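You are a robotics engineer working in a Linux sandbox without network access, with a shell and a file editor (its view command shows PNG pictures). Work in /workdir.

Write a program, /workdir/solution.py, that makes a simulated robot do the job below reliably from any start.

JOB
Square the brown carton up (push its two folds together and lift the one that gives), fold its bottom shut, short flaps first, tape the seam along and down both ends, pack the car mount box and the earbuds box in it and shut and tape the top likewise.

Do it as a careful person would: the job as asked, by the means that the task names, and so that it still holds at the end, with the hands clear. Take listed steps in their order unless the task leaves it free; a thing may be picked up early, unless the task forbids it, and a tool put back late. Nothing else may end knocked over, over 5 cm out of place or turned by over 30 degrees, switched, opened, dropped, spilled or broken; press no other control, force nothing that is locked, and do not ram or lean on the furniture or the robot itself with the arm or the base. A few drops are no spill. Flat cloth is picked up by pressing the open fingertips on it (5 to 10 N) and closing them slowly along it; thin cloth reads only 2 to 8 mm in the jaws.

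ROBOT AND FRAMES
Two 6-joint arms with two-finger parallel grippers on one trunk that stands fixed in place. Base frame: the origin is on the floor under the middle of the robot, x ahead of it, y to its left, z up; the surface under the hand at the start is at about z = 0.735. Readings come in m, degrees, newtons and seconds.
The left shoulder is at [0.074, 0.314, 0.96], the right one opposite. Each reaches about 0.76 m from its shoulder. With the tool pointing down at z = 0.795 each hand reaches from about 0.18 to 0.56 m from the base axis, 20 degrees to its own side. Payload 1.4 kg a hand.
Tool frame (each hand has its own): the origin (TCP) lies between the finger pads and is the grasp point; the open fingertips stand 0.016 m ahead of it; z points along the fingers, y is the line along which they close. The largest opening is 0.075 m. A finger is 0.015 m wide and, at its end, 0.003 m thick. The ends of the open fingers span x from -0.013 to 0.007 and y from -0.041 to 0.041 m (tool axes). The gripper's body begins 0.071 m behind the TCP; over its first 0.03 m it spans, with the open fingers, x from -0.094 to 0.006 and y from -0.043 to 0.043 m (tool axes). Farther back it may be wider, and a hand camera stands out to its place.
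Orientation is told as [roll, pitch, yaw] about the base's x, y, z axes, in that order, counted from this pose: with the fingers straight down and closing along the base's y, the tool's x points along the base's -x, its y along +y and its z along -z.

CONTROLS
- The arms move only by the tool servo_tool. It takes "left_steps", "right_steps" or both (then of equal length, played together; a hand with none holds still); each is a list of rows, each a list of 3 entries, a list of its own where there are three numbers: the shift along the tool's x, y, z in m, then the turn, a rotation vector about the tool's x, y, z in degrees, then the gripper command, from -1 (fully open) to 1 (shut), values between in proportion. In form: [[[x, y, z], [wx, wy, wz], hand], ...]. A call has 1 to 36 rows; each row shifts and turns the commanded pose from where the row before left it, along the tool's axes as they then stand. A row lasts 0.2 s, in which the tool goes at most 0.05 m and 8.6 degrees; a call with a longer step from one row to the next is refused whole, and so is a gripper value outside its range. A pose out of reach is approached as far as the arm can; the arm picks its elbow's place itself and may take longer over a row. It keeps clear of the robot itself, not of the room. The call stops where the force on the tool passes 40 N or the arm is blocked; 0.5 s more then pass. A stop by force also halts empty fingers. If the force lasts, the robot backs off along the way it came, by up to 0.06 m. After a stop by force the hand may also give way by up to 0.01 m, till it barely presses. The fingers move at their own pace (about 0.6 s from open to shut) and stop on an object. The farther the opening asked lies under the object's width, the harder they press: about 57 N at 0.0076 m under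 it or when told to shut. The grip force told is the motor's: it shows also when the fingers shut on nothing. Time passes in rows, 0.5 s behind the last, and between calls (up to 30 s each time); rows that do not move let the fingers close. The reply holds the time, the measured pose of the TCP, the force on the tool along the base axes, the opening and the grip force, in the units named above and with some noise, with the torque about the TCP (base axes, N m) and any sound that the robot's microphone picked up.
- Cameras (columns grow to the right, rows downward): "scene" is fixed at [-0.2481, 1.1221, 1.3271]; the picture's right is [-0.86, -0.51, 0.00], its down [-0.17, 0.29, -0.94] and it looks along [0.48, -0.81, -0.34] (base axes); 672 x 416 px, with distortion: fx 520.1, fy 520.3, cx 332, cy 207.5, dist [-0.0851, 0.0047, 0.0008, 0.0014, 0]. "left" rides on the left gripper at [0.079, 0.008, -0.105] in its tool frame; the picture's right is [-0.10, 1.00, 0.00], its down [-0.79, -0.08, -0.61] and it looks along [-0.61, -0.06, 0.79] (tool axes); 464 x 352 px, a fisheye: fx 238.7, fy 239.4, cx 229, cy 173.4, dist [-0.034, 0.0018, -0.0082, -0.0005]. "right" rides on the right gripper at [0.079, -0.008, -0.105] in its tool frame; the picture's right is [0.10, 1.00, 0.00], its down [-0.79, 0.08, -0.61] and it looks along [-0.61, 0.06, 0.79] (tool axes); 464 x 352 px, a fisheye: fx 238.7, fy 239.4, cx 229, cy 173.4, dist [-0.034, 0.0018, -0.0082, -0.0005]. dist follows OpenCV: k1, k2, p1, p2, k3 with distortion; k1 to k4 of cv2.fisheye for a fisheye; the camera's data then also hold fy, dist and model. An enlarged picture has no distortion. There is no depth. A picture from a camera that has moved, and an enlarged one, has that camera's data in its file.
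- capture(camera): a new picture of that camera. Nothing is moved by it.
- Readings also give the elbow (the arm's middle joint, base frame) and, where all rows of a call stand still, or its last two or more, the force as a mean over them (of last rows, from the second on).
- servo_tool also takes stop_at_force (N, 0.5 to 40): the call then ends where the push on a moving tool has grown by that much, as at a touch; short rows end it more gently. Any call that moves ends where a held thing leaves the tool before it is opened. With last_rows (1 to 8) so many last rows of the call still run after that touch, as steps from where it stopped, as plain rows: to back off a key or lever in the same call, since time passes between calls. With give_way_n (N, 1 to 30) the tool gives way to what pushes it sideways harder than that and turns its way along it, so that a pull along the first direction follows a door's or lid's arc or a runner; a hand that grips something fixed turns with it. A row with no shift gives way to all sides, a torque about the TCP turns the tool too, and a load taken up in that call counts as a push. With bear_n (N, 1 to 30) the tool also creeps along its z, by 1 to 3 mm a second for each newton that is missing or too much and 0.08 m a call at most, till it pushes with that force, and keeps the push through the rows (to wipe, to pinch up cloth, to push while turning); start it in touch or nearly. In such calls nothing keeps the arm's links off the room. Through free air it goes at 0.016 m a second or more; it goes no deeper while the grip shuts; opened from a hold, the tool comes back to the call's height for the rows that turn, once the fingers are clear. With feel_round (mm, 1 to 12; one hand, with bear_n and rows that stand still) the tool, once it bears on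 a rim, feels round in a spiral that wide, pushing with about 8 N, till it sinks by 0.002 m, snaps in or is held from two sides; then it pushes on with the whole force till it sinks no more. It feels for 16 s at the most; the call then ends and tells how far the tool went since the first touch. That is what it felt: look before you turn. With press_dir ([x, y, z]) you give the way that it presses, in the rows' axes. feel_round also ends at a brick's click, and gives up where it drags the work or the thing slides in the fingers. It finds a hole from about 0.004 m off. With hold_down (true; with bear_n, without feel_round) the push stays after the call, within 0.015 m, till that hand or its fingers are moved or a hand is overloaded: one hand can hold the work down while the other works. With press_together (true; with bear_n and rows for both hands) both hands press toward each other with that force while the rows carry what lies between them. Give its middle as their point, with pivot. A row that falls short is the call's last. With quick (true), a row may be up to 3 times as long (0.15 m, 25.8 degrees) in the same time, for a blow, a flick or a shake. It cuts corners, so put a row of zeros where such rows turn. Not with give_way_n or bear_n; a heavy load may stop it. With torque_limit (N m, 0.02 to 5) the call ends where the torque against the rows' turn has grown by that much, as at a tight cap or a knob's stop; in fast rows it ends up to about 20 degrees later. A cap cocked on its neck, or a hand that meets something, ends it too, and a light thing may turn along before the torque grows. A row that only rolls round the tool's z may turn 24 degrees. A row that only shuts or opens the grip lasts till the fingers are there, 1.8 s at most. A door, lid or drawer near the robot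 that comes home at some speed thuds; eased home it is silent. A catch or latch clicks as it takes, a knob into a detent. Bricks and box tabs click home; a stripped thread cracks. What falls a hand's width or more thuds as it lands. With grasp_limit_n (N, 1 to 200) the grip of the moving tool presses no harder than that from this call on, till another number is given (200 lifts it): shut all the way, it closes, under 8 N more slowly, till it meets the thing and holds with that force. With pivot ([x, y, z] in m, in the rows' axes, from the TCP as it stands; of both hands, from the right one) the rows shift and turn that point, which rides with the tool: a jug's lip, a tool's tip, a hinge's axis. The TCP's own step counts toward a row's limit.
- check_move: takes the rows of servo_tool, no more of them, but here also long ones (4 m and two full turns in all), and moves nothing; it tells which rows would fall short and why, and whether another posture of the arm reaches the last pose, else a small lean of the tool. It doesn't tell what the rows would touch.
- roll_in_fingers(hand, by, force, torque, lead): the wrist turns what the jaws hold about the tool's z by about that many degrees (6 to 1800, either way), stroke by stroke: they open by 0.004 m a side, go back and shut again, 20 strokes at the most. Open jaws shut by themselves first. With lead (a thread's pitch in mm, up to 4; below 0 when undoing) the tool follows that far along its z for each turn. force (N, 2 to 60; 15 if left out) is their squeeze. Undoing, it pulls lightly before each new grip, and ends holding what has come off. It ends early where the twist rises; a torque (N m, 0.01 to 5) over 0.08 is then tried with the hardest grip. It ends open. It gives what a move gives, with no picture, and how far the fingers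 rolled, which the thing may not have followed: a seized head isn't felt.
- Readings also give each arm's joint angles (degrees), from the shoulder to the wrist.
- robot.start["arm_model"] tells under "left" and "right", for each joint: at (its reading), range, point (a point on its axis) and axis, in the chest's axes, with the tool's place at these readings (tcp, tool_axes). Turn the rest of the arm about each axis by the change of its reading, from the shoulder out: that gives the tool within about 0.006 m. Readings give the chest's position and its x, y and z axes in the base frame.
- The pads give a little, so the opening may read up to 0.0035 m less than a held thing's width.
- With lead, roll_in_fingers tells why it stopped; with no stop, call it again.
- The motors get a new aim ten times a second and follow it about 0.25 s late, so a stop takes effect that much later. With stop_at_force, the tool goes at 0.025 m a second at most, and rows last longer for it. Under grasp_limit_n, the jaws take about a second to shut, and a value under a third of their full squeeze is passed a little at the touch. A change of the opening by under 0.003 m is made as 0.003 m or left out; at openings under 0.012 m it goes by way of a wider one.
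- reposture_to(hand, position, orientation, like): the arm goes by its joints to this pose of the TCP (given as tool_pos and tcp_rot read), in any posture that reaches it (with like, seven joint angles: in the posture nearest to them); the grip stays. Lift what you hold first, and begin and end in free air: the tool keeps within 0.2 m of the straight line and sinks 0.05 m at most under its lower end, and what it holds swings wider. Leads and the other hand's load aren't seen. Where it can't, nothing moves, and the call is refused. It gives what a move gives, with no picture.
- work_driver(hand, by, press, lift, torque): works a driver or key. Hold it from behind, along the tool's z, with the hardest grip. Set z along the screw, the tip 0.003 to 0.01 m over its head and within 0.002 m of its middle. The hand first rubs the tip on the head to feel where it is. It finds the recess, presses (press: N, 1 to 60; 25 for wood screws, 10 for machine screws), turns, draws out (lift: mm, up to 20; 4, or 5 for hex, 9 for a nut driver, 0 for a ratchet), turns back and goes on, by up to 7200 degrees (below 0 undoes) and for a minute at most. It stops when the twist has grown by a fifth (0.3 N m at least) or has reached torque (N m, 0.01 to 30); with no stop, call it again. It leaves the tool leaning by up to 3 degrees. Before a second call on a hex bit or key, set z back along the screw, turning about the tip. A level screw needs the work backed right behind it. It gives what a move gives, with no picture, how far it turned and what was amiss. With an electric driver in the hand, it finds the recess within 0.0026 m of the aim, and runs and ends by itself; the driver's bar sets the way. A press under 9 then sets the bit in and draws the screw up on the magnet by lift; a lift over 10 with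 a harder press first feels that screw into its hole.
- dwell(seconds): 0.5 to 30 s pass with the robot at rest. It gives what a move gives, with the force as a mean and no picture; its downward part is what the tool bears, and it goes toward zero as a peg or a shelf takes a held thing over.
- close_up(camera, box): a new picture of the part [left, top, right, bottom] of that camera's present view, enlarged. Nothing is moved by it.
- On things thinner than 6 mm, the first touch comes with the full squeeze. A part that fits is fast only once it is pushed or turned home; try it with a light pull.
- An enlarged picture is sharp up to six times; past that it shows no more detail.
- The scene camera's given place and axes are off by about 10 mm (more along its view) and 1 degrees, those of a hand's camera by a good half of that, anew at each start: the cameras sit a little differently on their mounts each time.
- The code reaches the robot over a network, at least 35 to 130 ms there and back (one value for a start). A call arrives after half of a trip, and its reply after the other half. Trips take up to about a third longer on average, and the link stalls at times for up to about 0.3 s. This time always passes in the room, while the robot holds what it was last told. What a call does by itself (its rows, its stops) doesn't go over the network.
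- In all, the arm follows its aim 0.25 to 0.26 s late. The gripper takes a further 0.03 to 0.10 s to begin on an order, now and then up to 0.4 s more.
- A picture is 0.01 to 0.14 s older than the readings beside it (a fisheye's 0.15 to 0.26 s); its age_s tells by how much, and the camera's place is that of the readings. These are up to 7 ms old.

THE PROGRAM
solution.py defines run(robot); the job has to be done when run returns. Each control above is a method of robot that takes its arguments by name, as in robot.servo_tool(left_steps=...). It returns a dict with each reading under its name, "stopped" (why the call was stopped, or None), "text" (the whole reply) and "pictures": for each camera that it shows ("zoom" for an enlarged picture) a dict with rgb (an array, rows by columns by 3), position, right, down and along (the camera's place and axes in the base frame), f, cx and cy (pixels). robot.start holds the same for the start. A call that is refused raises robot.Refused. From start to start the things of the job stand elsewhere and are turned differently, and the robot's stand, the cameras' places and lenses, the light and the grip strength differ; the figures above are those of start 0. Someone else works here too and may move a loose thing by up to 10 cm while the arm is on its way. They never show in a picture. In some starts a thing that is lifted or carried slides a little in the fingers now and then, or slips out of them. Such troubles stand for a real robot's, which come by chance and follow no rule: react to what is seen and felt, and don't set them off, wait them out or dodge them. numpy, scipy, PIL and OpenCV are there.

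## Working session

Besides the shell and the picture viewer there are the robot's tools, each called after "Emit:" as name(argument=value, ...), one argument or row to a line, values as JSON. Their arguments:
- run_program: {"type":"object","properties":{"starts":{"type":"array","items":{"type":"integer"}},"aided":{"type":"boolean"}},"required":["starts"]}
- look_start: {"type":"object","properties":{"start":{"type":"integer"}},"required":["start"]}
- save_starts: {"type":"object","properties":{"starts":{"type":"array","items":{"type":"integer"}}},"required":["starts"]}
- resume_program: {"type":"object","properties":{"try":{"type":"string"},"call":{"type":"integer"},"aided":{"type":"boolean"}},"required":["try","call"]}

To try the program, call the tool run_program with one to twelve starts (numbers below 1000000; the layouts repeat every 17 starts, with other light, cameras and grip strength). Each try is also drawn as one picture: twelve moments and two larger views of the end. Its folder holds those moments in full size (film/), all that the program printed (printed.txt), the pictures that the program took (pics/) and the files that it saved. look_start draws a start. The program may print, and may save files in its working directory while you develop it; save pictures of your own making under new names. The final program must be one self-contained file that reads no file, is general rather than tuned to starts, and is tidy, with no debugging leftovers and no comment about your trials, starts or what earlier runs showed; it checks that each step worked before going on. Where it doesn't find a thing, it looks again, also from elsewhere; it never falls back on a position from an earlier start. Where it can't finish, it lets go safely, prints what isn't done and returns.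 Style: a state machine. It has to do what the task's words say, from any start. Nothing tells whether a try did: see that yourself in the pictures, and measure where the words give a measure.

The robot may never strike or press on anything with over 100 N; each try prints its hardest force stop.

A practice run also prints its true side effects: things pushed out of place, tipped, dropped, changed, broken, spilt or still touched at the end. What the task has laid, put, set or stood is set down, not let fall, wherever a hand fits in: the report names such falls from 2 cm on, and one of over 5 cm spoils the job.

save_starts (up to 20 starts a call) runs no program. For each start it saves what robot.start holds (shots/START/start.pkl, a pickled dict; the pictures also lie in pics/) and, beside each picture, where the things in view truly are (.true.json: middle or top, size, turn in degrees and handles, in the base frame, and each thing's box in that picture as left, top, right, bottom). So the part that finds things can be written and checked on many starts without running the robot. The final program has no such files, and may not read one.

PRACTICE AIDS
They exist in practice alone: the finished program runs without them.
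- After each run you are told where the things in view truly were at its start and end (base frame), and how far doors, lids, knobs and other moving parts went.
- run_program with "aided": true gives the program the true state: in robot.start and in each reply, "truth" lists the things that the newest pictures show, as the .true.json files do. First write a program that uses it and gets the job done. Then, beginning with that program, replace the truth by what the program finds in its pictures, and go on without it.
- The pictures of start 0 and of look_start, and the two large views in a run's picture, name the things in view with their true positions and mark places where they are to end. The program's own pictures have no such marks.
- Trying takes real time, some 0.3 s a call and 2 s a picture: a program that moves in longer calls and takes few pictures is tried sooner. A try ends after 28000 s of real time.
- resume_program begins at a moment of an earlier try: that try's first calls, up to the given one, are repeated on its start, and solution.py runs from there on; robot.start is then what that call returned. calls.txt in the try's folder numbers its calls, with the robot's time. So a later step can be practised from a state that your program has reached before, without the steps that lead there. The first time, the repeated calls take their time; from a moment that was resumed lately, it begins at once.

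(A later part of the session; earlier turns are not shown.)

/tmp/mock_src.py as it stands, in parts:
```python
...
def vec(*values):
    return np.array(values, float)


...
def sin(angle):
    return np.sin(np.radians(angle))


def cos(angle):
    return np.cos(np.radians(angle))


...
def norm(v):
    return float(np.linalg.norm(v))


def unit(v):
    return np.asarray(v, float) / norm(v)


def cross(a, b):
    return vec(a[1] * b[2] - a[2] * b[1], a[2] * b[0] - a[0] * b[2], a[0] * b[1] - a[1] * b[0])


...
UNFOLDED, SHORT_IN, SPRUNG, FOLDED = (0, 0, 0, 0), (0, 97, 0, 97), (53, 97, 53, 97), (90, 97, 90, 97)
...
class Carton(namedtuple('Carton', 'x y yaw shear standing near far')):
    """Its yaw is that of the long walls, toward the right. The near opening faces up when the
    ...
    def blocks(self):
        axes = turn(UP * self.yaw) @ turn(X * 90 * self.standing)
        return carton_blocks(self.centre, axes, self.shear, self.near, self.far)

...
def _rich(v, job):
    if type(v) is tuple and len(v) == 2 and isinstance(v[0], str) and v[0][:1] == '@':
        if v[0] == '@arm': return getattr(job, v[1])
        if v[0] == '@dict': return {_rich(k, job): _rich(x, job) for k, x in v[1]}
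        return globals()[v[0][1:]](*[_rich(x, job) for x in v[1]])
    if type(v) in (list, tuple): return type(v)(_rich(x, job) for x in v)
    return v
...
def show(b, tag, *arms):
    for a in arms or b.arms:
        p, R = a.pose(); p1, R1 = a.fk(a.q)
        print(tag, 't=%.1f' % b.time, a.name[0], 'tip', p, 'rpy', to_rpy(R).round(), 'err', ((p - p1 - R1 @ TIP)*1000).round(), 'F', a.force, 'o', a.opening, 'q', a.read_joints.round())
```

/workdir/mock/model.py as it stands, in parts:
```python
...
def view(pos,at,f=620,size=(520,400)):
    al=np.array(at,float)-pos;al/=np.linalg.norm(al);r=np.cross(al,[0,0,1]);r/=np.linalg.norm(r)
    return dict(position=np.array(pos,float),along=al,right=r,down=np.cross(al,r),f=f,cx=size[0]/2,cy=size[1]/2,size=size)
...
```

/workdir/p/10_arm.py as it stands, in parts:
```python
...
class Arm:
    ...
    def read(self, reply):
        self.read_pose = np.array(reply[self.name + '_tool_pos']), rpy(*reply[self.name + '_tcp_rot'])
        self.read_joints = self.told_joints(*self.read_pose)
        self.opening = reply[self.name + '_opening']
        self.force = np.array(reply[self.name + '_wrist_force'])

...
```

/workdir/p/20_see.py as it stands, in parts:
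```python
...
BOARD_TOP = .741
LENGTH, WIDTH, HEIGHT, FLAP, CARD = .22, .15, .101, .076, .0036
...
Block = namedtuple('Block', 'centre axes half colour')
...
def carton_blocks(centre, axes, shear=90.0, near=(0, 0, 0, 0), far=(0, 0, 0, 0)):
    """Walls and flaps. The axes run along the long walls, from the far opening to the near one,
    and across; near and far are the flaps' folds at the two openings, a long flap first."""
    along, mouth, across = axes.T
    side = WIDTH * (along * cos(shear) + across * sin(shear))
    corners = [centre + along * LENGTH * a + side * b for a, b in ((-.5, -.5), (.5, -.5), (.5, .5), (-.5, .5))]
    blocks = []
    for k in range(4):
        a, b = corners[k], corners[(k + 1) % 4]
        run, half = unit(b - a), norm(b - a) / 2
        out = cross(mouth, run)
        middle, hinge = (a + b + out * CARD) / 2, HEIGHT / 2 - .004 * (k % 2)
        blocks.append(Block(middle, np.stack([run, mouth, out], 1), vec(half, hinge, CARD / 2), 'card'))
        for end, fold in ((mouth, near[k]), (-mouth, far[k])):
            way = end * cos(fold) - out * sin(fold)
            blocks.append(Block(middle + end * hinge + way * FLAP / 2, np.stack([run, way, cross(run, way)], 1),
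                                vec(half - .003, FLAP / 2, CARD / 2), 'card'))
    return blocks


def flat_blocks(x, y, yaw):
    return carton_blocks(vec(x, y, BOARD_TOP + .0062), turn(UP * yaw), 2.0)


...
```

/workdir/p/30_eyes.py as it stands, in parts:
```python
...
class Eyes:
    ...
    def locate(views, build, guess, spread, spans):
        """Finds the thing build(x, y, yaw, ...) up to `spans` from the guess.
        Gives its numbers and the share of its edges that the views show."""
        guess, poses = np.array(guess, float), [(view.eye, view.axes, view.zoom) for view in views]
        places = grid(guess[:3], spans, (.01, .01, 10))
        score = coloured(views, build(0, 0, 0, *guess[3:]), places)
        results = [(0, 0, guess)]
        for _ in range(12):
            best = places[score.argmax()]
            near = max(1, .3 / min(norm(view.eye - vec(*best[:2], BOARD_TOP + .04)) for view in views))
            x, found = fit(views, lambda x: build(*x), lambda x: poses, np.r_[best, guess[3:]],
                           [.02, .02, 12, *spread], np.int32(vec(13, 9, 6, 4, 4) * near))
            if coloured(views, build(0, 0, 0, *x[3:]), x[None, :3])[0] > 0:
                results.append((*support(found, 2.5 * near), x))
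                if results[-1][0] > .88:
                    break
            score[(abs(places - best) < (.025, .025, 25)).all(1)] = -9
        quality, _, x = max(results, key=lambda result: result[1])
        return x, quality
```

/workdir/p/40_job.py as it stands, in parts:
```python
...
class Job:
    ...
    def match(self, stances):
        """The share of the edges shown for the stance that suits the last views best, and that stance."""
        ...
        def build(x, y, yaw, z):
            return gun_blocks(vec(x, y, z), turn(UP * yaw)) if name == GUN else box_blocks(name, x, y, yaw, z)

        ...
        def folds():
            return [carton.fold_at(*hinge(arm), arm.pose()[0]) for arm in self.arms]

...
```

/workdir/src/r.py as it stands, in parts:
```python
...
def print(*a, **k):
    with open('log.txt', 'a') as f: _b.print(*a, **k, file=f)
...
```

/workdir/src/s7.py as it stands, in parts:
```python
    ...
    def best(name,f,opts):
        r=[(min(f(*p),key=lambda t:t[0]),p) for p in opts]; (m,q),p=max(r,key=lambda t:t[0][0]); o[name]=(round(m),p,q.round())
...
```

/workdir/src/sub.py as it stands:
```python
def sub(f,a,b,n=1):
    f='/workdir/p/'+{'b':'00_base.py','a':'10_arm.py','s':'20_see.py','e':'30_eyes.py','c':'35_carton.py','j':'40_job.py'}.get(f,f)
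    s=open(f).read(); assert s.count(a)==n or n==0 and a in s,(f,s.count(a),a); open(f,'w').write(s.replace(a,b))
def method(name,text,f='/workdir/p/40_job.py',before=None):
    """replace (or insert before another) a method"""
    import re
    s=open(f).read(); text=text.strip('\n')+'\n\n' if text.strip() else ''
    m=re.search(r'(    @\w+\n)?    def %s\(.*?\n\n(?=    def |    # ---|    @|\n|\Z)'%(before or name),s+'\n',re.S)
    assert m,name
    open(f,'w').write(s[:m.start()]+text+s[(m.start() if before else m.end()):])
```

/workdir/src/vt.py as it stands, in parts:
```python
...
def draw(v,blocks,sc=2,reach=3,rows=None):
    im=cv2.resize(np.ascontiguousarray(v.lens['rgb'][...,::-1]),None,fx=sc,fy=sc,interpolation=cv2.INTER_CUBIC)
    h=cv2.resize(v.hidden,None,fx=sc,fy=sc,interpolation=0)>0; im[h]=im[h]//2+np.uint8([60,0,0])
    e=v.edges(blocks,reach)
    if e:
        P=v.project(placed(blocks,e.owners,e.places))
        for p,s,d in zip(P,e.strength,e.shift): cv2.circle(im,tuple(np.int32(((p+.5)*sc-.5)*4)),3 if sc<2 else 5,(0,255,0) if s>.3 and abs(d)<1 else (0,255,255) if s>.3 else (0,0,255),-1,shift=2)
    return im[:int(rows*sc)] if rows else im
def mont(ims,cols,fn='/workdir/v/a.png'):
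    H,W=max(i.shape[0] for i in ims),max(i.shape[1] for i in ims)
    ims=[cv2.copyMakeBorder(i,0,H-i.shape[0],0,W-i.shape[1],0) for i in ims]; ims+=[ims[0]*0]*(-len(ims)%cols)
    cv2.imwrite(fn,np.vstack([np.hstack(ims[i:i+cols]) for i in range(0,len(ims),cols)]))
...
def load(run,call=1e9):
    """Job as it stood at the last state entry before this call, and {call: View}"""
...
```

```bash
cd /workdir; cat > show.sh <<'E'
#!/bin/bash
# show.sh RUNDIR [regex of trace states]
grep -v "  spot\|HEARD.*rip" runs/$1/log.txt | cut -c1-230
[ -n "$2" ] && grep -E " ($2):" runs/$1/trace.txt | sed 's/ rpy \[[^]]*\]//; s/\.\]/]/g; s/\. / /g; s/  */ /g' | cut -c1-150
true
E
chmod +x show.sh; ./show.sh 066_start3 "roll|spin|run_strip"
```

```text
== tape t=285 call 155
  see #159 q=0.83 (0.436 -0.059 yaw -88 sh 92 UP (90, 97, 90, 97)) 0.5s TRUE [ 0.44  -0.061  0.867] yaw -88 top [-0. -0. -1.] wall 88 {'kb': 90, 'kt': 2, 'fb': 90, 'ft': 2, 'lb': 91, 'rb': 92}
HEARD 337.6 snap
  see #203 q=0.59 (0.437 -0.063 yaw -87 sh 93 UP (90, 97, 90, 97)) 1.1s TRUE [ 0.44  -0.064  0.867] yaw -88 top [ 0.  0. -1.] wall 88 {'kb': 90, 'kt': 1, 'fb': 90, 'ft': 1, 'lb': 91, 'rb': 91}
== spin t=361 call 203
  see #210 q=0.69 (0.485 -0.004 yaw -10 sh 92 UP (90, 97, 90, 97)) 1.1s TRUE [ 0.486 -0.005  0.867] yaw -9 top [-0.  0. -1.] wall 88 {'kb': 90, 'kt': 1, 'fb': 90, 'lb': 91, 'rb': 91}
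  see #217 q=0.59 (0.410 -0.018 yaw 74 sh 96 UP (90, 97, 90, 97)) 1.0s TRUE [ 0.411 -0.024  0.867] yaw 74 top [ 0.  0. -1.] wall 88 {'kb': 90, 'kt': 1, 'fb': 90, 'lb': 91, 'rb': 91}
  see #224 q=0.57 (0.434 -0.024 yaw 86 sh 97 UP (90, 97, 90, 97)) 1.0s TRUE [ 0.437 -0.028  0.867] yaw 86 top [ 0. -0. -1.] wall 88 {'kb': 90, 'fb': 90, 'ft': 1, 'lb': 90, 'rb': 91}
== tape t=397 call 224
  see #228 q=0.53 (0.438 -0.021 yaw -94 sh 97 UP (90, 97, 90, 97)) 0.6s TRUE [ 0.44  -0.028  0.867] yaw 86 top [-0.  0. -1.] wall 88 {'kb': 90, 'fb': 90, 'ft': 3, 'lb': 90, 'rb': 91}
  see #230 q=0.55 (0.438 -0.026 yaw -95 sh 94 UP (90, 97, 90, 97)) 0.6s TRUE [ 0.44  -0.028  0.867] yaw 86 top [ 0. -0. -1.] wall 88 {'kb': 90, 'fb': 90, 'ft': 3, 'lb': 90, 'rb': 91}
HEARD 453.1 snap
  see #274 q=0.50 (0.435 -0.041 yaw -93 sh 93 UP (90, 97, 90, 97)) 1.1s TRUE [ 0.439 -0.04   0.867] yaw 87 top [ 0. -0. -1.] wall 88 {'kb': 90, 'fb': 90, 'ft': 1, 'lb': 90, 'rb': 91}
  see #277 q=0.62 (0.438 -0.040 yaw -94 sh 93 UP (90, 97, 90, 97)) 1.1s TRUE [ 0.439 -0.04   0.867] yaw 87 top [ 0. -0. -1.] wall 88 {'kb': 90, 'fb': 90, 'ft': 1, 'lb': 90, 'rb': 91}
== turn_over t=480 call 277
#170 t=312 run_strip:1343 r n=16 p [ 0.44 -0.267 0.929] err [ 0 3 -1] rot [0 0 0] F [ 1 1 -5] o 0.022 L23/4
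#171 t=313 roll:1336 r n=3 p [ 0.444 -0.22 0.873] err [ 1 2 -1] rot [ 0 1 -0] F [ 2 -3 -2] o 0.022 L26/5
#172 t=314 roll:1336 r n=2 p [ 0.441 -0.198 0.872] err [ 0 1 -0] rot [0 1 0] F [ 2 -2 -3] o 0.022 L26/5
#173 t=316 roll:1336 r n=2 p [ 0.439 -0.184 0.872] err [-2 1 0] rot [1 1 0] F [ 3 -8 -3] o 0.022 L41/9
#174 t=316 roll:1336 r n=2 p [ 0.442 -0.184 0.885] err [-0 1 -5] rot [ 0 1 -0] F [-1 -5 -6] o 0.022 L46/9
#175 t=318 roll:1336 r n=2 p [ 0.443 -0.184 0.907] err [ 1 1 -4] rot [ 0 0 -0] F [ 1 -5 -7] o 0.022 L45/9
#176 t=319 roll:1336 r n=2 p [ 0.439 -0.177 0.93 ] err [-2 7 5] rot [2 0 0] F [-0 -4 -4] o 0.022 L40/8
#177 t=320 roll:1336 r n=2 p [ 0.438 -0.173 0.937] err [-4 7 3] rot [1 1 1] F [-0 -1 -8] o 0.022 L33/6
#178 t=321 roll:1336 r n=3 p [ 0.446 -0.164 0.935] err [2 1 3] rot [ 0 -1 0] F [ 0 -1 -6] o 0.022 L37/6
#179 t=322 roll:1336 r n=2 p [ 0.444 -0.161 0.934] err [ 4 -4 2] rot [-0 -1 -0] F [-1 -2 -5] o 0.022 L13/2
#180 t=323 roll:1336 r n=3 p [ 0.442 -0.138 0.932] err [ 5 -8 0] rot [-1 -1 -1] F [-3 -2 -1] o 0.022 L20/5
#181 t=325 roll:1336 r n=3 p [ 0.439 -0.105 0.932] err [ 5 -6 1] rot [-1 -1 -1] F [ 0 -3 1] o 0.022 L22/5
#182 t=326 roll:1336 r n=3 p [ 0.437 -0.078 0.932] err [ 5 -6 1] rot [-0 -0 -1] F [-2 -2 -1] o 0.022 L23/5
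#183 t=328 run_strip:1356 l n=5 p [ 0.435 -0.013 0.987] err [ 1 -4 5] rot [-0 -1 -0] F [-5 2 -2] o 0.045 L4/0
#184 t=331 run_strip:1357 l n=15 p [0.318 0.392 0.973] err [ 0 -1 -1] rot [ 0 -0 -0] F [ 0 -1 -0] o 0.045 L5/1
#185 t=332 roll:1336 r n=3 p [ 0.434 -0.042 0.933] err [ 4 -5 1] rot [-0 -0 -1] F [-2 -2 0] o 0.022 L28/7
#186 t=334 roll:1336 r n=4 p [ 0.434 -0.003 0.933] err [ 4 -6 1] rot [-0 -0 -1] F [-1 -3 1] o 0.022 L30/7
#187 t=335 roll:1336 r n=3 p [0.432 0.025 0.933] err [ 4 -8 2] rot [-0 -1 -1] F [-1 -3 2] o 0.022 L30/8
#188 t=336 roll:1336 r n=2 p [0.432 0.047 0.934] err [ 5 -7 2] rot [-0 -0 -0] F [-1 -3 2] o 0.022 L31/8
#189 t=338 roll:1336 r n=3 p [0.423 0.06 0.928] err [-4 4 -4] rot [1 1 1] F [ 3 2 -4] o 0.022 L36/6
#190 t=340 run_strip:1365 r n=10 p [ 0.44 -0.176 0.996] err [-1 -4 -4] rot [-0 0 -0] F [-3 2 -7] o 0.022 L32/5
#191 t=342 run_strip:1366 r n=4 p [ 0.436 -0.268 0.93 ] err [-4 2 0] rot [0 0 0] F [-1 1 -2] o 0.022 L15/3
#204 t=365 spin:1391 l n=6 p [0.545 0.032 0.984] err [ 1 1 -4] rot [ 0 -0 0] F [-6 4 -2] o 0.000 L5/0
#204 t=365 spin:1391 r n=6 p [ 0.33 -0.16 0.985] err [-1 -3 -3] rot [-0 -0 0] F [ 1 -1 0] o 0.000 L3/1
#205 t=366 spin:1392 l n=3 p [0.546 0.031 0.915] err [ 2 0 -3] rot [0 0 0] F [ 2 -1 2] o 0.000 L9/0
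#205 t=366 spin:1392 r n=3 p [ 0.33 -0.16 0.916] err [-0 -3 -2] rot [-0 -0 -0] F [0 2 2] o 0.000 L4/0
#206 t=370 spin:1393 l n=18 p [0.327 0.046 0.916] err [-1 2 -2] rot [ 1 -0 0] F [ 4 -3 -1] o 0.000 L5/0
#206 t=370 spin:1393 r n=18 p [ 0.543 -0.103 0.916] err [ 1 -8 -2] rot [-0 -0 -1] F [-5 -3 0] o 0.000 L9/0
#207 t=372 spin:1394 l n=4 p [0.326 0.065 0.985] err [ 2 1 -3] rot [ 0 -1 0] F [-2 1 -3] o 0.000 L10/0
#207 t=372 spin:1394 r n=4 p [ 0.547 -0.116 0.982] err [ 1 -2 -6] rot [-0 -0 -1] F [-4 -1 -4] o 0.000 L17/1
#211 t=377 spin:1391 l n=7 p [0.638 0.019 0.985] err [-1 -4 -3] rot [ 0 -0 0] F [-8 4 -2] o 0.000 L9/1
#211 t=377 spin:1391 r n=7 p [ 0.333 -0.035 0.983] err [ 1 -3 -5] rot [ 0 0 -0] F [0 1 2] o 0.000 L4/0
#212 t=378 spin:1392 l n=3 p [0.64 0.022 0.915] err [ 1 -1 -3] rot [-0 -1 1] F [ 4 -2 2] o 0.000 L4/0
#212 t=378 spin:1392 r n=3 p [ 0.331 -0.034 0.916] err [-0 -3 -2] rot [ 0 0 -0] F [1 1 2] o 0.000 L5/0
#213 t=384 spin:1393 l n=24 p [0.398 0.102 0.919] err [6 1 1] rot [ 0 -2 1] F [ 4 -0 1] o 0.000 L9/1
#213 t=384 spin:1393 r n=24 p [ 0.498 -0.154 0.914] err [-0 -2 -4] rot [-0 0 -0] F [-4 -1 0] o 0.000 L5/0
#214 t=385 spin:1394 l n=4 p [0.395 0.122 0.987] err [ 2 0 -1] rot [ 1 -1 0] F [-1 0 -3] o 0.000 L10/0
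#214 t=385 spin:1394 r n=4 p [ 0.501 -0.176 0.987] err [ 3 -4 -1] rot [-0 -0 -1] F [-0 1 -2] o 0.000 L11/1
#218 t=390 spin:1391 l n=6 p [0.398 0.135 0.988] err [-1 -2 0] rot [ 0 -0 0] F [ 4 -2 2] o 0.000 L6/1
#218 t=390 spin:1391 r n=6 p [ 0.42 -0.175 0.986] err [-0 -1 -2] rot [-0 -0 0] F [5 2 2] o 0.000 L5/1
#219 t=391 spin:1392 l n=3 p [0.397 0.137 0.916] err [-2 -0 -2] rot [ 0 -0 0] F [ 2 -0 2] o 0.000 L6/0
#219 t=391 spin:1392 r n=3 p [ 0.421 -0.176 0.916] err [ 0 -3 -2] rot [-0 -0 -0] F [0 1 2] o 0.000 L5/0
#220 t=394 spin:1393 l n=10 p [0.381 0.102 0.914] err [-1 0 -4] rot [ 0 -0 0] F [-3 2 -1] o 0.000 L2/0
#220 t=394 spin:1393 r n=10 p [ 0.489 -0.156 0.917] err [ 1 -5 -1] rot [-1 -0 -1] F [-0 -0 1] o 0.000 L5/0
#221 t=396 spin:1394 l n=4 p [0.382 0.122 0.987] err [ 1 -0 -1] rot [ 0 -0 0] F [ 0 -2 -2] o 0.000 L9/1
#221 t=396 spin:1394 r n=4 p [ 0.49 -0.175 0.986] err [ 2 -4 -2] rot [-0 -0 -1] F [-1 -1 -3] o 0.000 L12/1
#241 t=427 run_strip:1343 r n=16 p [ 0.44 -0.27 0.929] err [-0 -0 -1] rot [-0 0 0] F [ 2 -2 -4] o 0.022 L24/5
#242 t=428 roll:1336 r n=4 p [ 0.426 -0.187 0.876] err [1 2 2] rot [ 1 -0 -0] F [ 4 -5 -4] o 0.022 L27/5
#243 t=430 roll:1336 r n=3 p [ 0.427 -0.167 0.871] err [ 1 -2 1] rot [ 0 0 -0] F [ 2 -2 -5] o 0.022 L30/6
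#244 t=431 roll:1336 r n=2 p [ 0.425 -0.152 0.872] err [-2 -1 1] rot [1 0 0] F [ 0 -8 -2] o 0.022 L42/9
#245 t=432 roll:1336 r n=2 p [ 0.428 -0.152 0.887] err [-0 -1 -2] rot [ 0 0 -0] F [ 0 -6 -7] o 0.022 L48/10
#246 t=433 roll:1336 r n=2 p [ 0.428 -0.152 0.906] err [-1 -1 -3] rot [ 0 0 -0] F [ 0 -4 -7] o 0.022 L49/10
#247 t=434 roll:1336 r n=2 p [ 0.427 -0.147 0.928] err [-1 4 4] rot [1 0 0] F [-0 -6 -6] o 0.022 L45/9
#248 t=435 roll:1336 r n=2 p [ 0.426 -0.14 0.936] err [-3 7 2] rot [1 0 1] F [ 0 -2 -6] o 0.022 L40/6
#249 t=436 roll:1336 r n=3 p [ 0.433 -0.132 0.935] err [ 2 -1 3] rot [ 0 -1 0] F [-3 -2 -8] o 0.022 L35/6
#250 t=437 roll:1336 r n=2 p [ 0.431 -0.127 0.933] err [ 1 -4 2] rot [-0 -0 -0] F [ 0 -1 -0] o 0.022 L7/1
#251 t=438 roll:1336 r n=3 p [ 0.434 -0.108 0.932] err [ 2 -11 0] rot [-1 -0 -0] F [-2 -2 -1] o 0.022 L23/6
#252 t=440 roll:1336 r n=3 p [ 0.436 -0.072 0.932] err [ 3 -9 1] rot [-1 -0 -1] F [-2 -4 -0] o 0.022 L23/6
#253 t=441 roll:1336 r n=3 p [ 0.438 -0.046 0.932] err [ 4 -11 1] rot [-1 -0 -1] F [-1 -2 0] o 0.022 L23/6
#254 t=443 run_strip:1356 l n=6 p [0.442 0.021 0.979] err [ 0 -3 -3] rot [-0 -1 -0] F [-4 2 -2] o 0.045 L0/1
#255 t=447 run_strip:1357 l n=16 p [0.318 0.393 0.972] err [ 0 -1 -2] rot [0 0 0] F [4 0 1] o 0.045 L6/0
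#256 t=448 roll:1336 r n=4 p [ 0.44 -0.009 0.933] err [ 4 -9 1] rot [-0 -0 -1] F [-1 -3 1] o 0.022 L28/8
#257 t=450 roll:1336 r n=4 p [0.443 0.031 0.933] err [ 5 -8 1] rot [-0 -0 -1] F [-2 -4 -0] o 0.022 L29/8
#258 t=451 roll:1336 r n=3 p [0.445 0.061 0.933] err [ 5 -8 2] rot [-0 -1 -1] F [-1 -3 1] o 0.022 L30/8
#259 t=452 roll:1336 r n=2 p [0.448 0.082 0.934] err [ 7 -6 2] rot [ 0 -1 -1] F [-2 -4 -0] o 0.022 L31/9
#260 t=453 roll:1336 r n=3 p [0.439 0.086 0.924] err [-2 -3 -8] rot [-0 1 -0] F [ 2 4 -2] o 0.022 L38/7
#261 t=456 run_strip:1365 r n=10 p [ 0.428 -0.143 0.998] err [-1 -4 -2] rot [-0 0 -0] F [ 2 0 -4] o 0.022 L34/6
#262 t=457 run_strip:1366 r n=5 p [ 0.436 -0.27 0.928] err [-4 0 -2] rot [0 1 0] F [-1 3 -4] o 0.022 L25/5
```

View /workdir/runs/066_start3/film.png

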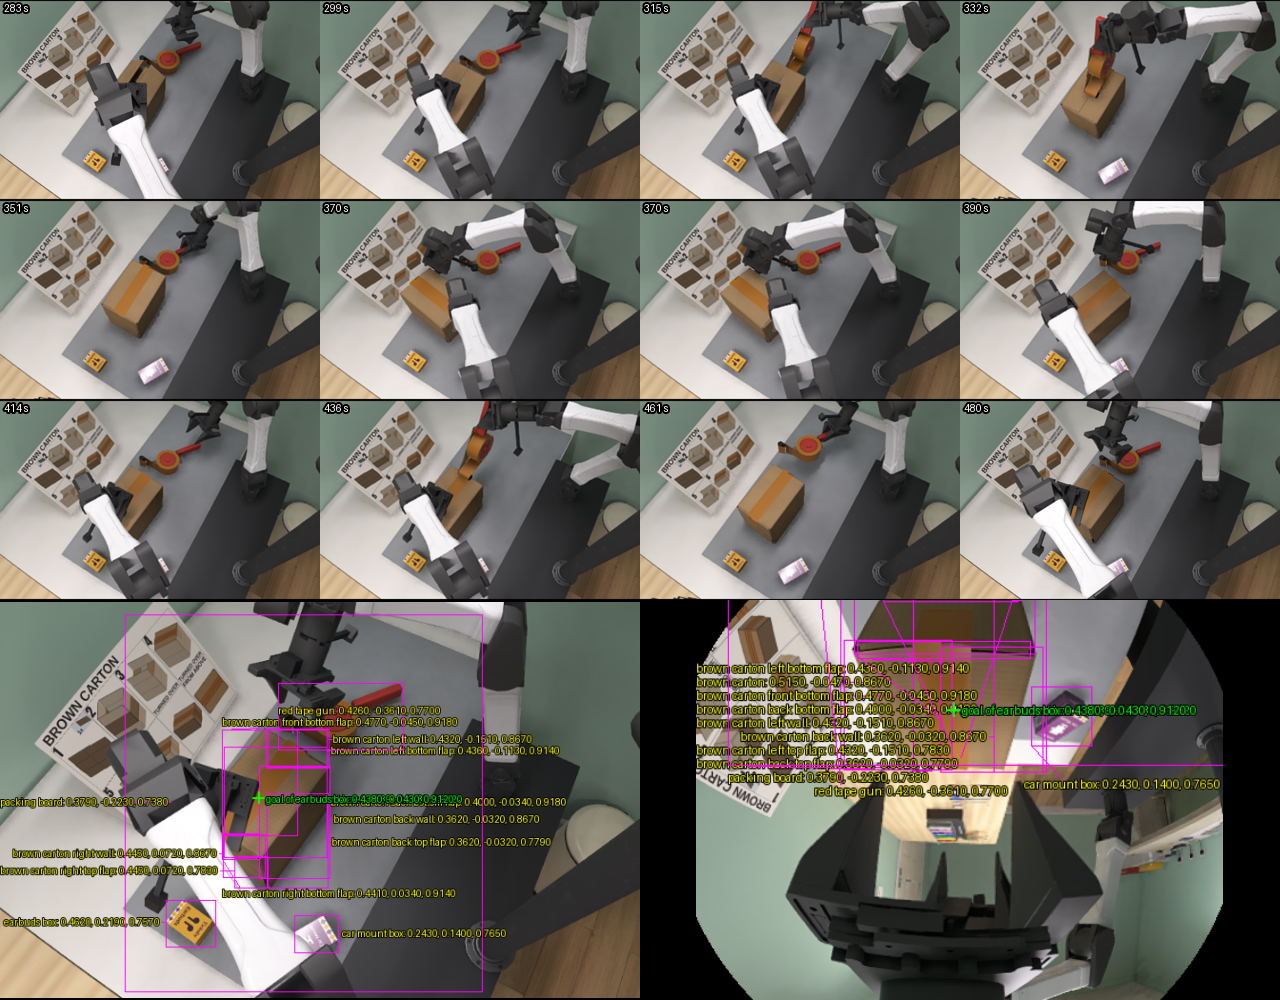

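```bash
cd /workdir; ls runs/066_start3/pics | grep png | tail -12 | tr '\n' ' '; cat mont.py; cat src/vt.py
```

```text
254_left.png 255_right.png 262_left.png 263_right.png 267_right.png 269_right.png 273_right.png 275_right.png 315_left.png 316_right.png 318_left.png 319_right.png import sys,cv2,numpy as np,glob
# mont.py out cols scale files...
out,cols,sc=sys.argv[1],int(sys.argv[2]),float(sys.argv[3])
ims=[cv2.imread(f) for f in sys.argv[4:]]
ims=[cv2.resize(i,None,fx=sc,fy=sc,interpolation=cv2.INTER_AREA if sc<1 else cv2.INTER_CUBIC) for i in ims]
H=max(i.shape[0] for i in ims);W=max(i.shape[1] for i in ims)
rows=(len(ims)+cols-1)//cols
M=np.zeros((rows*H,cols*W,3),np.uint8)
for k,(i,f) in enumerate(zip(ims,sys.argv[4:])):
    cv2.putText(i,f.split('/')[-1][:-4],(3,12),0,0.42,(0,255,255),1)
    M[k//cols*H:k//cols*H+i.shape[0],k%cols*W:k%cols*W+i.shape[1]]=i
cv2.imwrite(out,M)
import glob,json,pickle,base64,sys,time
for f in sorted(glob.glob('/workdir/p/[0-9]*.py')): exec(open(f).read())
np.set_printoptions(precision=3,suppress=True,linewidth=220)
def draw(v,blocks,sc=2,reach=3,rows=None):
    im=cv2.resize(np.ascontiguousarray(v.lens['rgb'][...,::-1]),None,fx=sc,fy=sc,interpolation=cv2.INTER_CUBIC)
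    h=cv2.resize(v.hidden,None,fx=sc,fy=sc,interpolation=0)>0; im[h]=im[h]//2+np.uint8([60,0,0])
    e=v.edges(blocks,reach)
    if e:
        P=v.project(placed(blocks,e.owners,e.places))
        for p,s,d in zip(P,e.strength,e.shift): cv2.circle(im,tuple(np.int32(((p+.5)*sc-.5)*4)),3 if sc<2 else 5,(0,255,0) if s>.3 and abs(d)<1 else (0,255,255) if s>.3 else (0,0,255),-1,shift=2)
    return im[:int(rows*sc)] if rows else im
def mont(ims,cols,fn='/workdir/v/a.png'):
    H,W=max(i.shape[0] for i in ims),max(i.shape[1] for i in ims)
    ims=[cv2.copyMakeBorder(i,0,H-i.shape[0],0,W-i.shape[1],0) for i in ims]; ims+=[ims[0]*0]*(-len(ims)%cols)
    cv2.imwrite(fn,np.vstack([np.hstack(ims[i:i+cols]) for i in range(0,len(ims),cols)]))
def things(L): return {t['name'].replace('brown carton ',''):t for t in L}
import types,os
exec(open('/workdir/p/dev.py').read())
def load(run,call=1e9):
    """Job as it stood at the last state entry before this call, and {call: View}"""
    d=glob.glob(f'/workdir/runs/{run}*')[0]; L=pickle.load(open(d+'/states.pkl','rb')); S=[s for s in L if s['call']<=call and s['call']>0]; S=S[-1] if S else L[0]
    st=pickle.load(open('/workdir/shots/0/start.pkl','rb')); job=Job(types.SimpleNamespace(start=st)); load_job(job,S['job']); V={}
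    for s in pickle.load(open(d+'/shots.pkl','rb')):
        v=View({**s['lens'],'rgb':cv2.imdecode(s['png'],1)}); v.arm=getattr(job,s['arm']); v.joints={getattr(job,k):q for k,q in s['joints'].items()}; v.openings={getattr(job,k):q for k,q in s['openings'].items()}
        v.truth=things(s['truth'] or []); v.call=s['call']; V[s['call']]=job.eyes.place(v)
    return job,V
```

```bash
cd /workdir; python3 - <<'E'
exec(open('src/vt.py').read())
job,V=load('066_start3'); print(list(V), job.carton)
c=job.carton
mont([cv2.resize(np.ascontiguousarray(V[k].lens['rgb'][:262,:,::-1]),None,fx=1.4,fy=1.4,interpolation=cv2.INTER_CUBIC) for k in (202,203)]+[draw(V[k],c.blocks(),1.4,rows=262) for k in (273,274,276,277)],2)
E
```

```text
[159, 162, 164, 202, 203, 209, 210, 216, 217, 223, 224, 228, 230, 233, 235, 273, 274, 276, 277] Carton(x=np.float64(0.4382475921165484), y=np.float64(-0.04025171588845735), yaw=np.float64(-93.89248019848965), shear=np.float64(92.67122413042686), standing=True, near=(90, 97, 90, 97), far=(0, 0, 0, 0))
```

View /workdir/v/a.png

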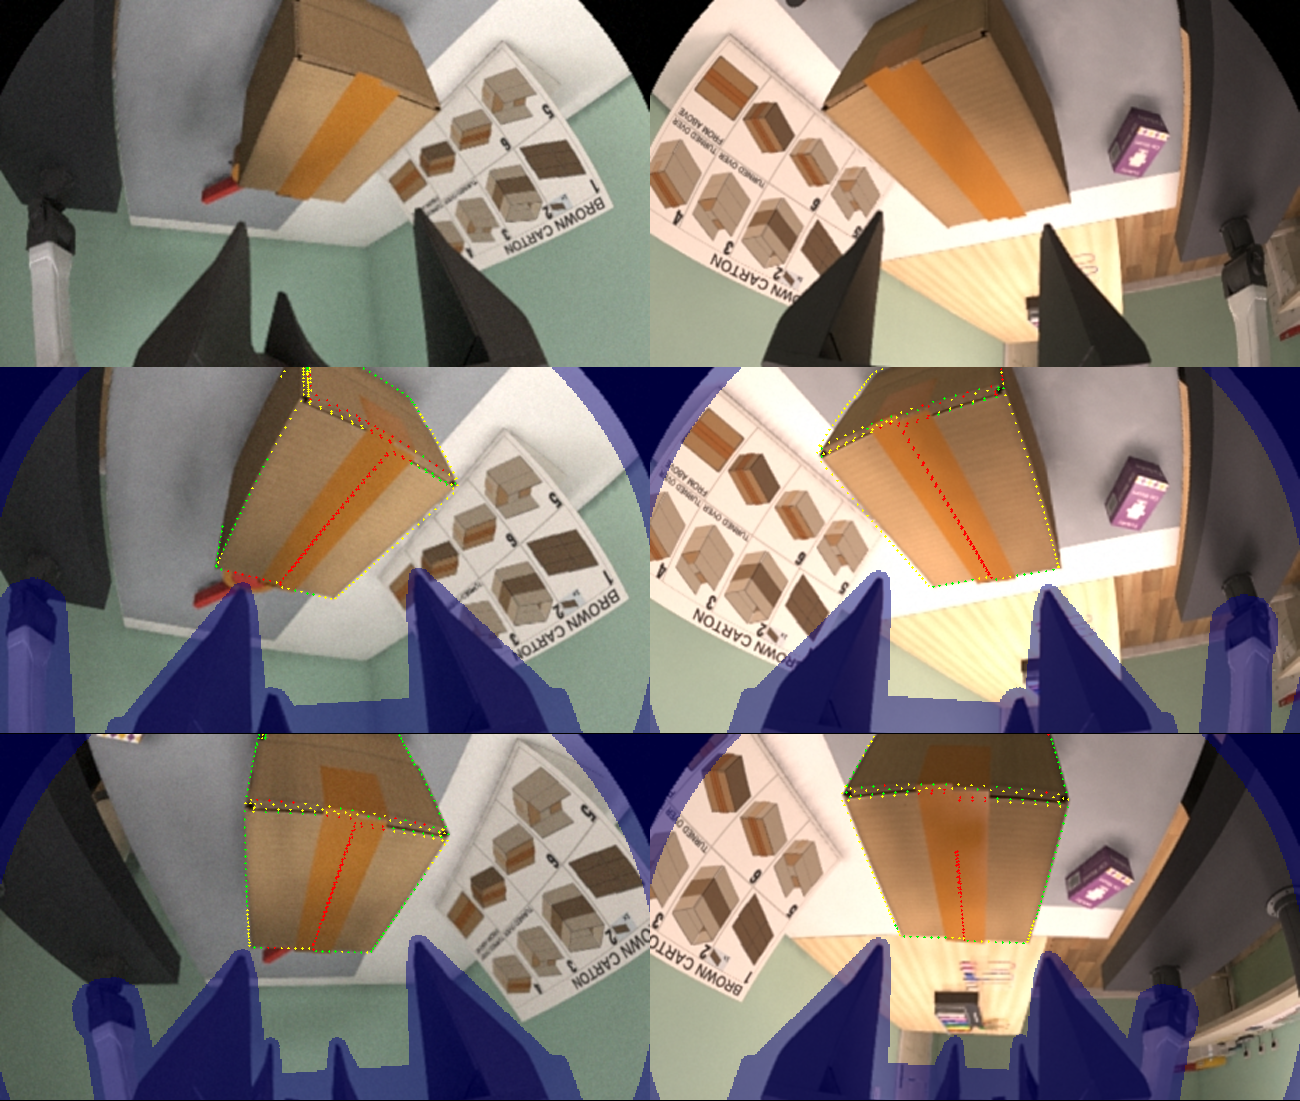

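```bash
cd /workdir; cat > /tmp/ed.py <<'E'
exec(open('/workdir/src/sub.py').read())
sub('s',"""        for end, fold in ((mouth, near[k]), (-mouth, far[k])):
            way = end * cos(fold) - out * sin(fold)
            blocks.append(Block(middle + end * hinge + way * FLAP / 2, np.stack([run, way, cross(run, way)], 1),
                                vec(half - .003, FLAP / 2, CARD / 2), 'card'))
    return blocks
""","""        for end, folds in ((mouth, near), (-mouth, far)):
            way = end * cos(folds[k]) - out * sin(folds[k])
            reach = WIDTH / 2 + CARD if folds[0] == 90 else FLAP / 2      # shut flaps look like one lid
            if folds[0] < 90 or k == 0:
                blocks.append(Block(middle + end * hinge + way * reach, np.stack([run, way, cross(run, way)], 1),
                                    vec(half - .003, reach, CARD / 2), 'card'))
    return blocks
""")
E
python3 /tmp/ed.py; python3 - <<'E'
exec(open('src/vt.py').read())
job,V=load('066_start3')
c=job.carton
for ks,(x,y,yaw) in (((202,203),(.44,-.064,-88)),((209,210),(.486,0,-9)),((216,217),(.41,-.02,74)),((223,224),(.437,-.028,86)),((228,),(.44,-.028,-94)),((273,274),(.44,-.04,-93)),((276,277),(.44,-.04,-93))):
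    job.views=[V[k] for k in ks]; q,cc=job.match([c._replace(x=x,y=y,yaw=yaw)]); print(ks,round(q,2),np.round(cc[:4],3))
mont([draw(V[k],cc.blocks(),1.4,rows=200) for k in (273,274,276,277)],2)
E
```

```text
(202, 203) 0.68 [  0.439  -0.065 -87.018  89.931]
(209, 210) 0.67 [  0.483  -0.004 -10.163  90.259]
(216, 217) 0.49 [ 0.409 -0.025 74.306 93.735]
(223, 224) 0.59 [ 0.429 -0.029 84.783 91.431]
(228,) 0.74 [  0.434  -0.027 -96.537  91.504]
(273, 274) 0.6 [  0.437  -0.042 -92.385  92.399]
(276, 277) 0.71 [  0.44   -0.043 -93.004  90.445]
```

View /workdir/v/a.png

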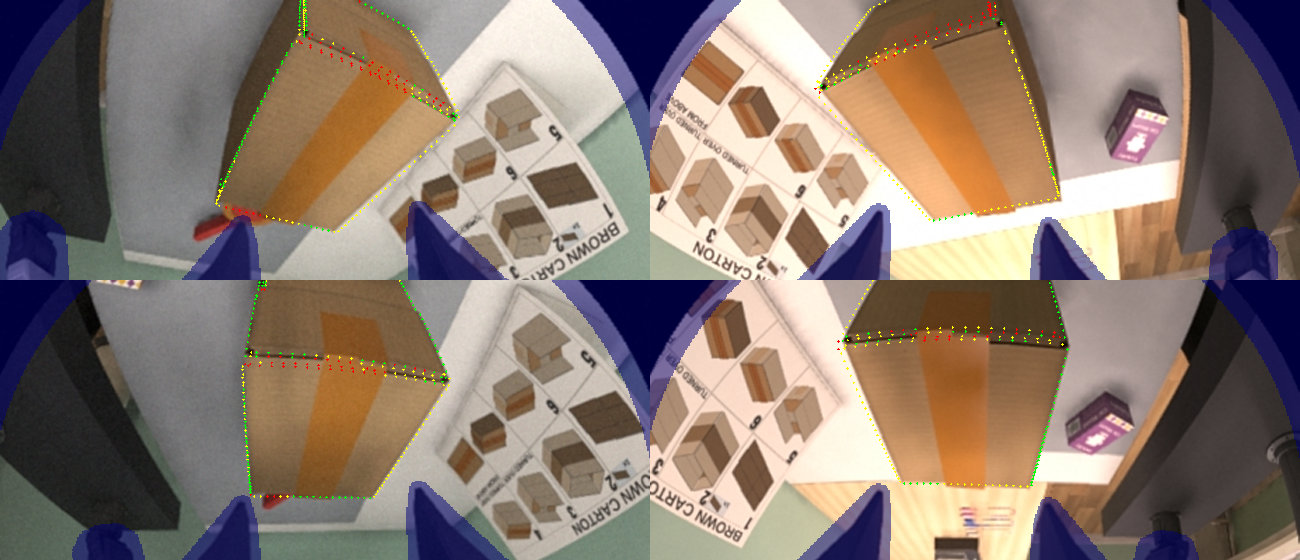

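```bash
cd /workdir; cat > /tmp/ed.py <<'E'
exec(open('/workdir/src/sub.py').read())
s=open('/workdir/p/20_see.py').read()
a=s.index("    blocks = []\n    for k in range(4):\n        a, b = corners[k]"); b=s.index("def flat_blocks")
s=s[:a]+'''    openings = (mouth, near), (-mouth, far)
    blocks = [Block(centre + end * HEIGHT / 2, axes, vec(LENGTH / 2 + CARD, CARD / 2, WIDTH / 2 + CARD), 'card')
              for end, folds in openings if folds[0] == 90]     # shut flaps look like one lid
    for k in range(4):
        a, b = corners[k], corners[(k + 1) % 4]
        run, half = unit(b - a), norm(b - a) / 2
        out = cross(mouth, run)
        middle = (a + b + out * CARD) / 2
        high, low = (HEIGHT / 2 - .004 * (k % 2 and folds[0] < 90) for _, folds in openings)
        blocks.append(Block(middle + mouth * (high - low) / 2, np.stack([run, mouth, out], 1),
                            vec(half, (high + low) / 2, CARD / 2), 'card'))
        for (end, folds), hinge in zip(openings, (high, low)):
            way = end * cos(folds[k]) - out * sin(folds[k])
            if folds[0] < 90:
                blocks.append(Block(middle + end * hinge + way * FLAP / 2, np.stack([run, way, cross(run, way)], 1),
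                                    vec(half - .003, FLAP / 2, CARD / 2), 'card'))
    return blocks


'''+s[b:]
open('/workdir/p/20_see.py','w').write(s)
sub('e',"""            near = max(1, .3 / min(norm(view.eye - vec(*best[:2], BOARD_TOP + .04)) for view in views))
""","""            near = max(1, .3 / min(norm(view.eye - block.centre) for view in views for block in build(*best, *guess[3:])))
""")
E
python3 /tmp/ed.py; cat > src/sees.py <<'E'
"""python3 src/sees.py RUN... : re-match every logged carton look"""
exec(open('/workdir/src/vt.py').read())
import re
for run in sys.argv[1:]:
    job,V=load(run)
    for l in open(glob.glob(f'/workdir/runs/{run}*')[0]+'/log.txt'):
        m=re.match(r'  see #(\d+) q=([\d.]+) \((\S+) (\S+) yaw (\S+) sh (\S+) (\w+) (\(.*?\))\).*?(TRUE.*)?$',l)
        if not m: continue
        k=int(m[1]); near=eval(m[8]); job,_=job,None
        L=pickle.load(open(glob.glob(f'/workdir/runs/{run}*')[0]+'/states.pkl','rb')); S=[s for s in L if s['call']>=k] or L[-1:]
        far=_rich(S[0]['job']['job'],job)['carton'].far
        c=Carton(*map(float,m.group(3,4,5,6)),m[7]=='UP',near,far); job.views=[V[j] for j in (k-1,k) if j in V]
        alts=[c]
        if c.standing: alts=[c._replace(near=n) for n in (UNFOLDED,SHORT_IN,SPRUNG,(10,97,53,97),FOLDED)]
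        R=[job.match([a]) for a in alts]
        print(run,k,m[2],near,'->',' '.join('%.2f%s'%(q,'*' if a.near==near else ' ') for q,a in R),np.round(max(R,key=lambda r:r[0])[1][:4],3),(m[9] or '')[:32])
E
python3 src/sees.py 066_start3 064_start3 059_start3 055_start0 056_start12
```

```text
066_start3 159 0.83 (90, 97, 90, 97) -> 0.42  0.42  0.49  0.43  0.74* [  0.438  -0.06  -88.224  90.356] TRUE [ 0.44  -0.061  0.867] yaw 
066_start3 203 0.59 (90, 97, 90, 97) -> 0.00  0.00  0.48  0.44  0.80* [  0.438  -0.063 -87.356  90.211] TRUE [ 0.44  -0.064  0.867] yaw 
066_start3 210 0.69 (90, 97, 90, 97) -> 0.00  0.41  0.62  0.52  0.78* [ 0.485 -0.005 -9.877 92.397] TRUE [ 0.486 -0.005  0.867] yaw 
066_start3 217 0.59 (90, 97, 90, 97) -> 0.00  0.00  0.40  0.00  0.71* [ 0.411 -0.02  73.953 93.156] TRUE [ 0.411 -0.024  0.867] yaw 
066_start3 224 0.57 (90, 97, 90, 97) -> 0.00  0.00  0.00  0.00  0.70* [ 0.435 -0.03  86.026 93.371] TRUE [ 0.437 -0.028  0.867] yaw 
066_start3 228 0.53 (90, 97, 90, 97) -> 0.45  0.41  0.42  0.00  0.73* [  0.438  -0.023 -93.533  94.784] TRUE [ 0.44  -0.028  0.867] yaw 
066_start3 230 0.55 (90, 97, 90, 97) -> 0.00  0.00  0.48  0.00  0.74* [  0.44   -0.029 -93.794  90.646] TRUE [ 0.44  -0.028  0.867] yaw 
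066_start3 274 0.50 (90, 97, 90, 97) -> 0.00  0.00  0.40  0.00  0.59* [  0.433  -0.04  -93.825  91.865] TRUE [ 0.439 -0.04   0.867] yaw 
066_start3 277 0.62 (90, 97, 90, 97) -> 0.00  0.00  0.40  0.00  0.85* [  0.439  -0.043 -93.359  91.341] TRUE [ 0.439 -0.04   0.867] yaw 
064_start3 137 0.70 (53, 97, 53, 97) -> 0.00  0.00  0.78* 0.60  0.66  [  0.438  -0.06  -88.395  91.52 ] TRUE [ 0.44  -0.061  0.867] yaw 
064_start3 159 0.80 (90, 97, 90, 97) -> 0.39  0.43  0.49  0.43  0.75* [  0.438  -0.06  -88.225  90.432] TRUE [ 0.44  -0.061  0.867] yaw 
064_start3 202 0.00 (90, 97, 90, 97) -> 0.00  0.00  0.00  0.00  0.00* [  0.436  -0.059 -88.     92.   ] TRUE [0.459 0.173 0.867] yaw -98
064_start3 205 0.00 (90, 97, 90, 97) -> 0.00  0.00  0.00  0.00  0.00* [  0.436  -0.059 -88.     92.   ] TRUE [0.459 0.173 0.867] yaw -98
064_start3 208 0.00 (90, 97, 90, 97) -> 0.00  0.00  0.00  0.00  0.00* [  0.436  -0.059 -88.     92.   ] TRUE [0.459 0.173 0.867] yaw -98
059_start3 128 0.66 (10, 97, 53, 97) -> 0.00  0.45  0.69  0.70* 0.62  [  0.443  -0.065 -94.202  90.575] TRUE [ 0.445 -0.067  0.867] yaw 
055_start0 37 0.89 (0, 0, 0, 0) -> 0.90* [  0.439  -0.094 -90.41    2.   ] TRUE [ 0.435 -0.085  0.747] yaw 
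055_start0 56 0.80 (0, 0, 0, 0) -> 0.77* [  0.444  -0.046 -91.917  71.851] TRUE [ 0.434 -0.035  0.815] yaw 
055_start0 64 0.86 (0, 0, 0, 0) -> 0.87* [  0.441  -0.014 -91.752  91.819] TRUE [ 0.435 -0.007  0.82 ] yaw 
055_start0 75 0.74 (0, 0, 0, 0) -> 0.86* 0.52  0.00  0.00  0.00  [  0.442  -0.006 -86.017  94.316] TRUE [0.435 0.001 0.867] yaw -85
055_start0 84 0.67 (0, 97, 0, 97) -> 0.48  0.73* 0.00  0.00  0.53  [  0.446  -0.005 -86.959  92.455] TRUE [0.437 0.001 0.867] yaw -86
055_start0 93 0.60 (53, 97, 15, 97) -> 0.00  0.49  0.57  0.00  0.59  [   0.474    0.011 -104.586   96.128] TRUE [0.467 0.008 0.867] yaw -10
056_start12 100 0.72 (0, 0, 0, 0) -> 0.70* [  0.44   -0.07  -88.579  70.24 ] TRUE [ 0.449 -0.071  0.817] yaw 
056_start12 108 0.76 (0, 0, 0, 0) -> 0.79* [  0.439  -0.048 -89.807  92.402] TRUE [ 0.449 -0.045  0.82 ] yaw 
056_start12 119 0.76 (0, 0, 0, 0) -> 0.82* 0.47  0.00  0.00  0.00  [  0.433  -0.04  -88.106  99.653] TRUE [ 0.441 -0.042  0.867] yaw 
056_start12 128 0.57 (0, 97, 0, 97) -> 0.53  0.70* 0.00  0.41  0.00  [  0.439  -0.043 -88.112  93.25 ] TRUE [ 0.445 -0.046  0.867] yaw 
056_start12 138 0.63 (53, 97, 15, 97) -> 0.42  0.45  0.52  0.00  0.59  [   0.459   -0.04  -102.881   93.288] TRUE [ 0.466 -0.046  0.867] yaw 
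```

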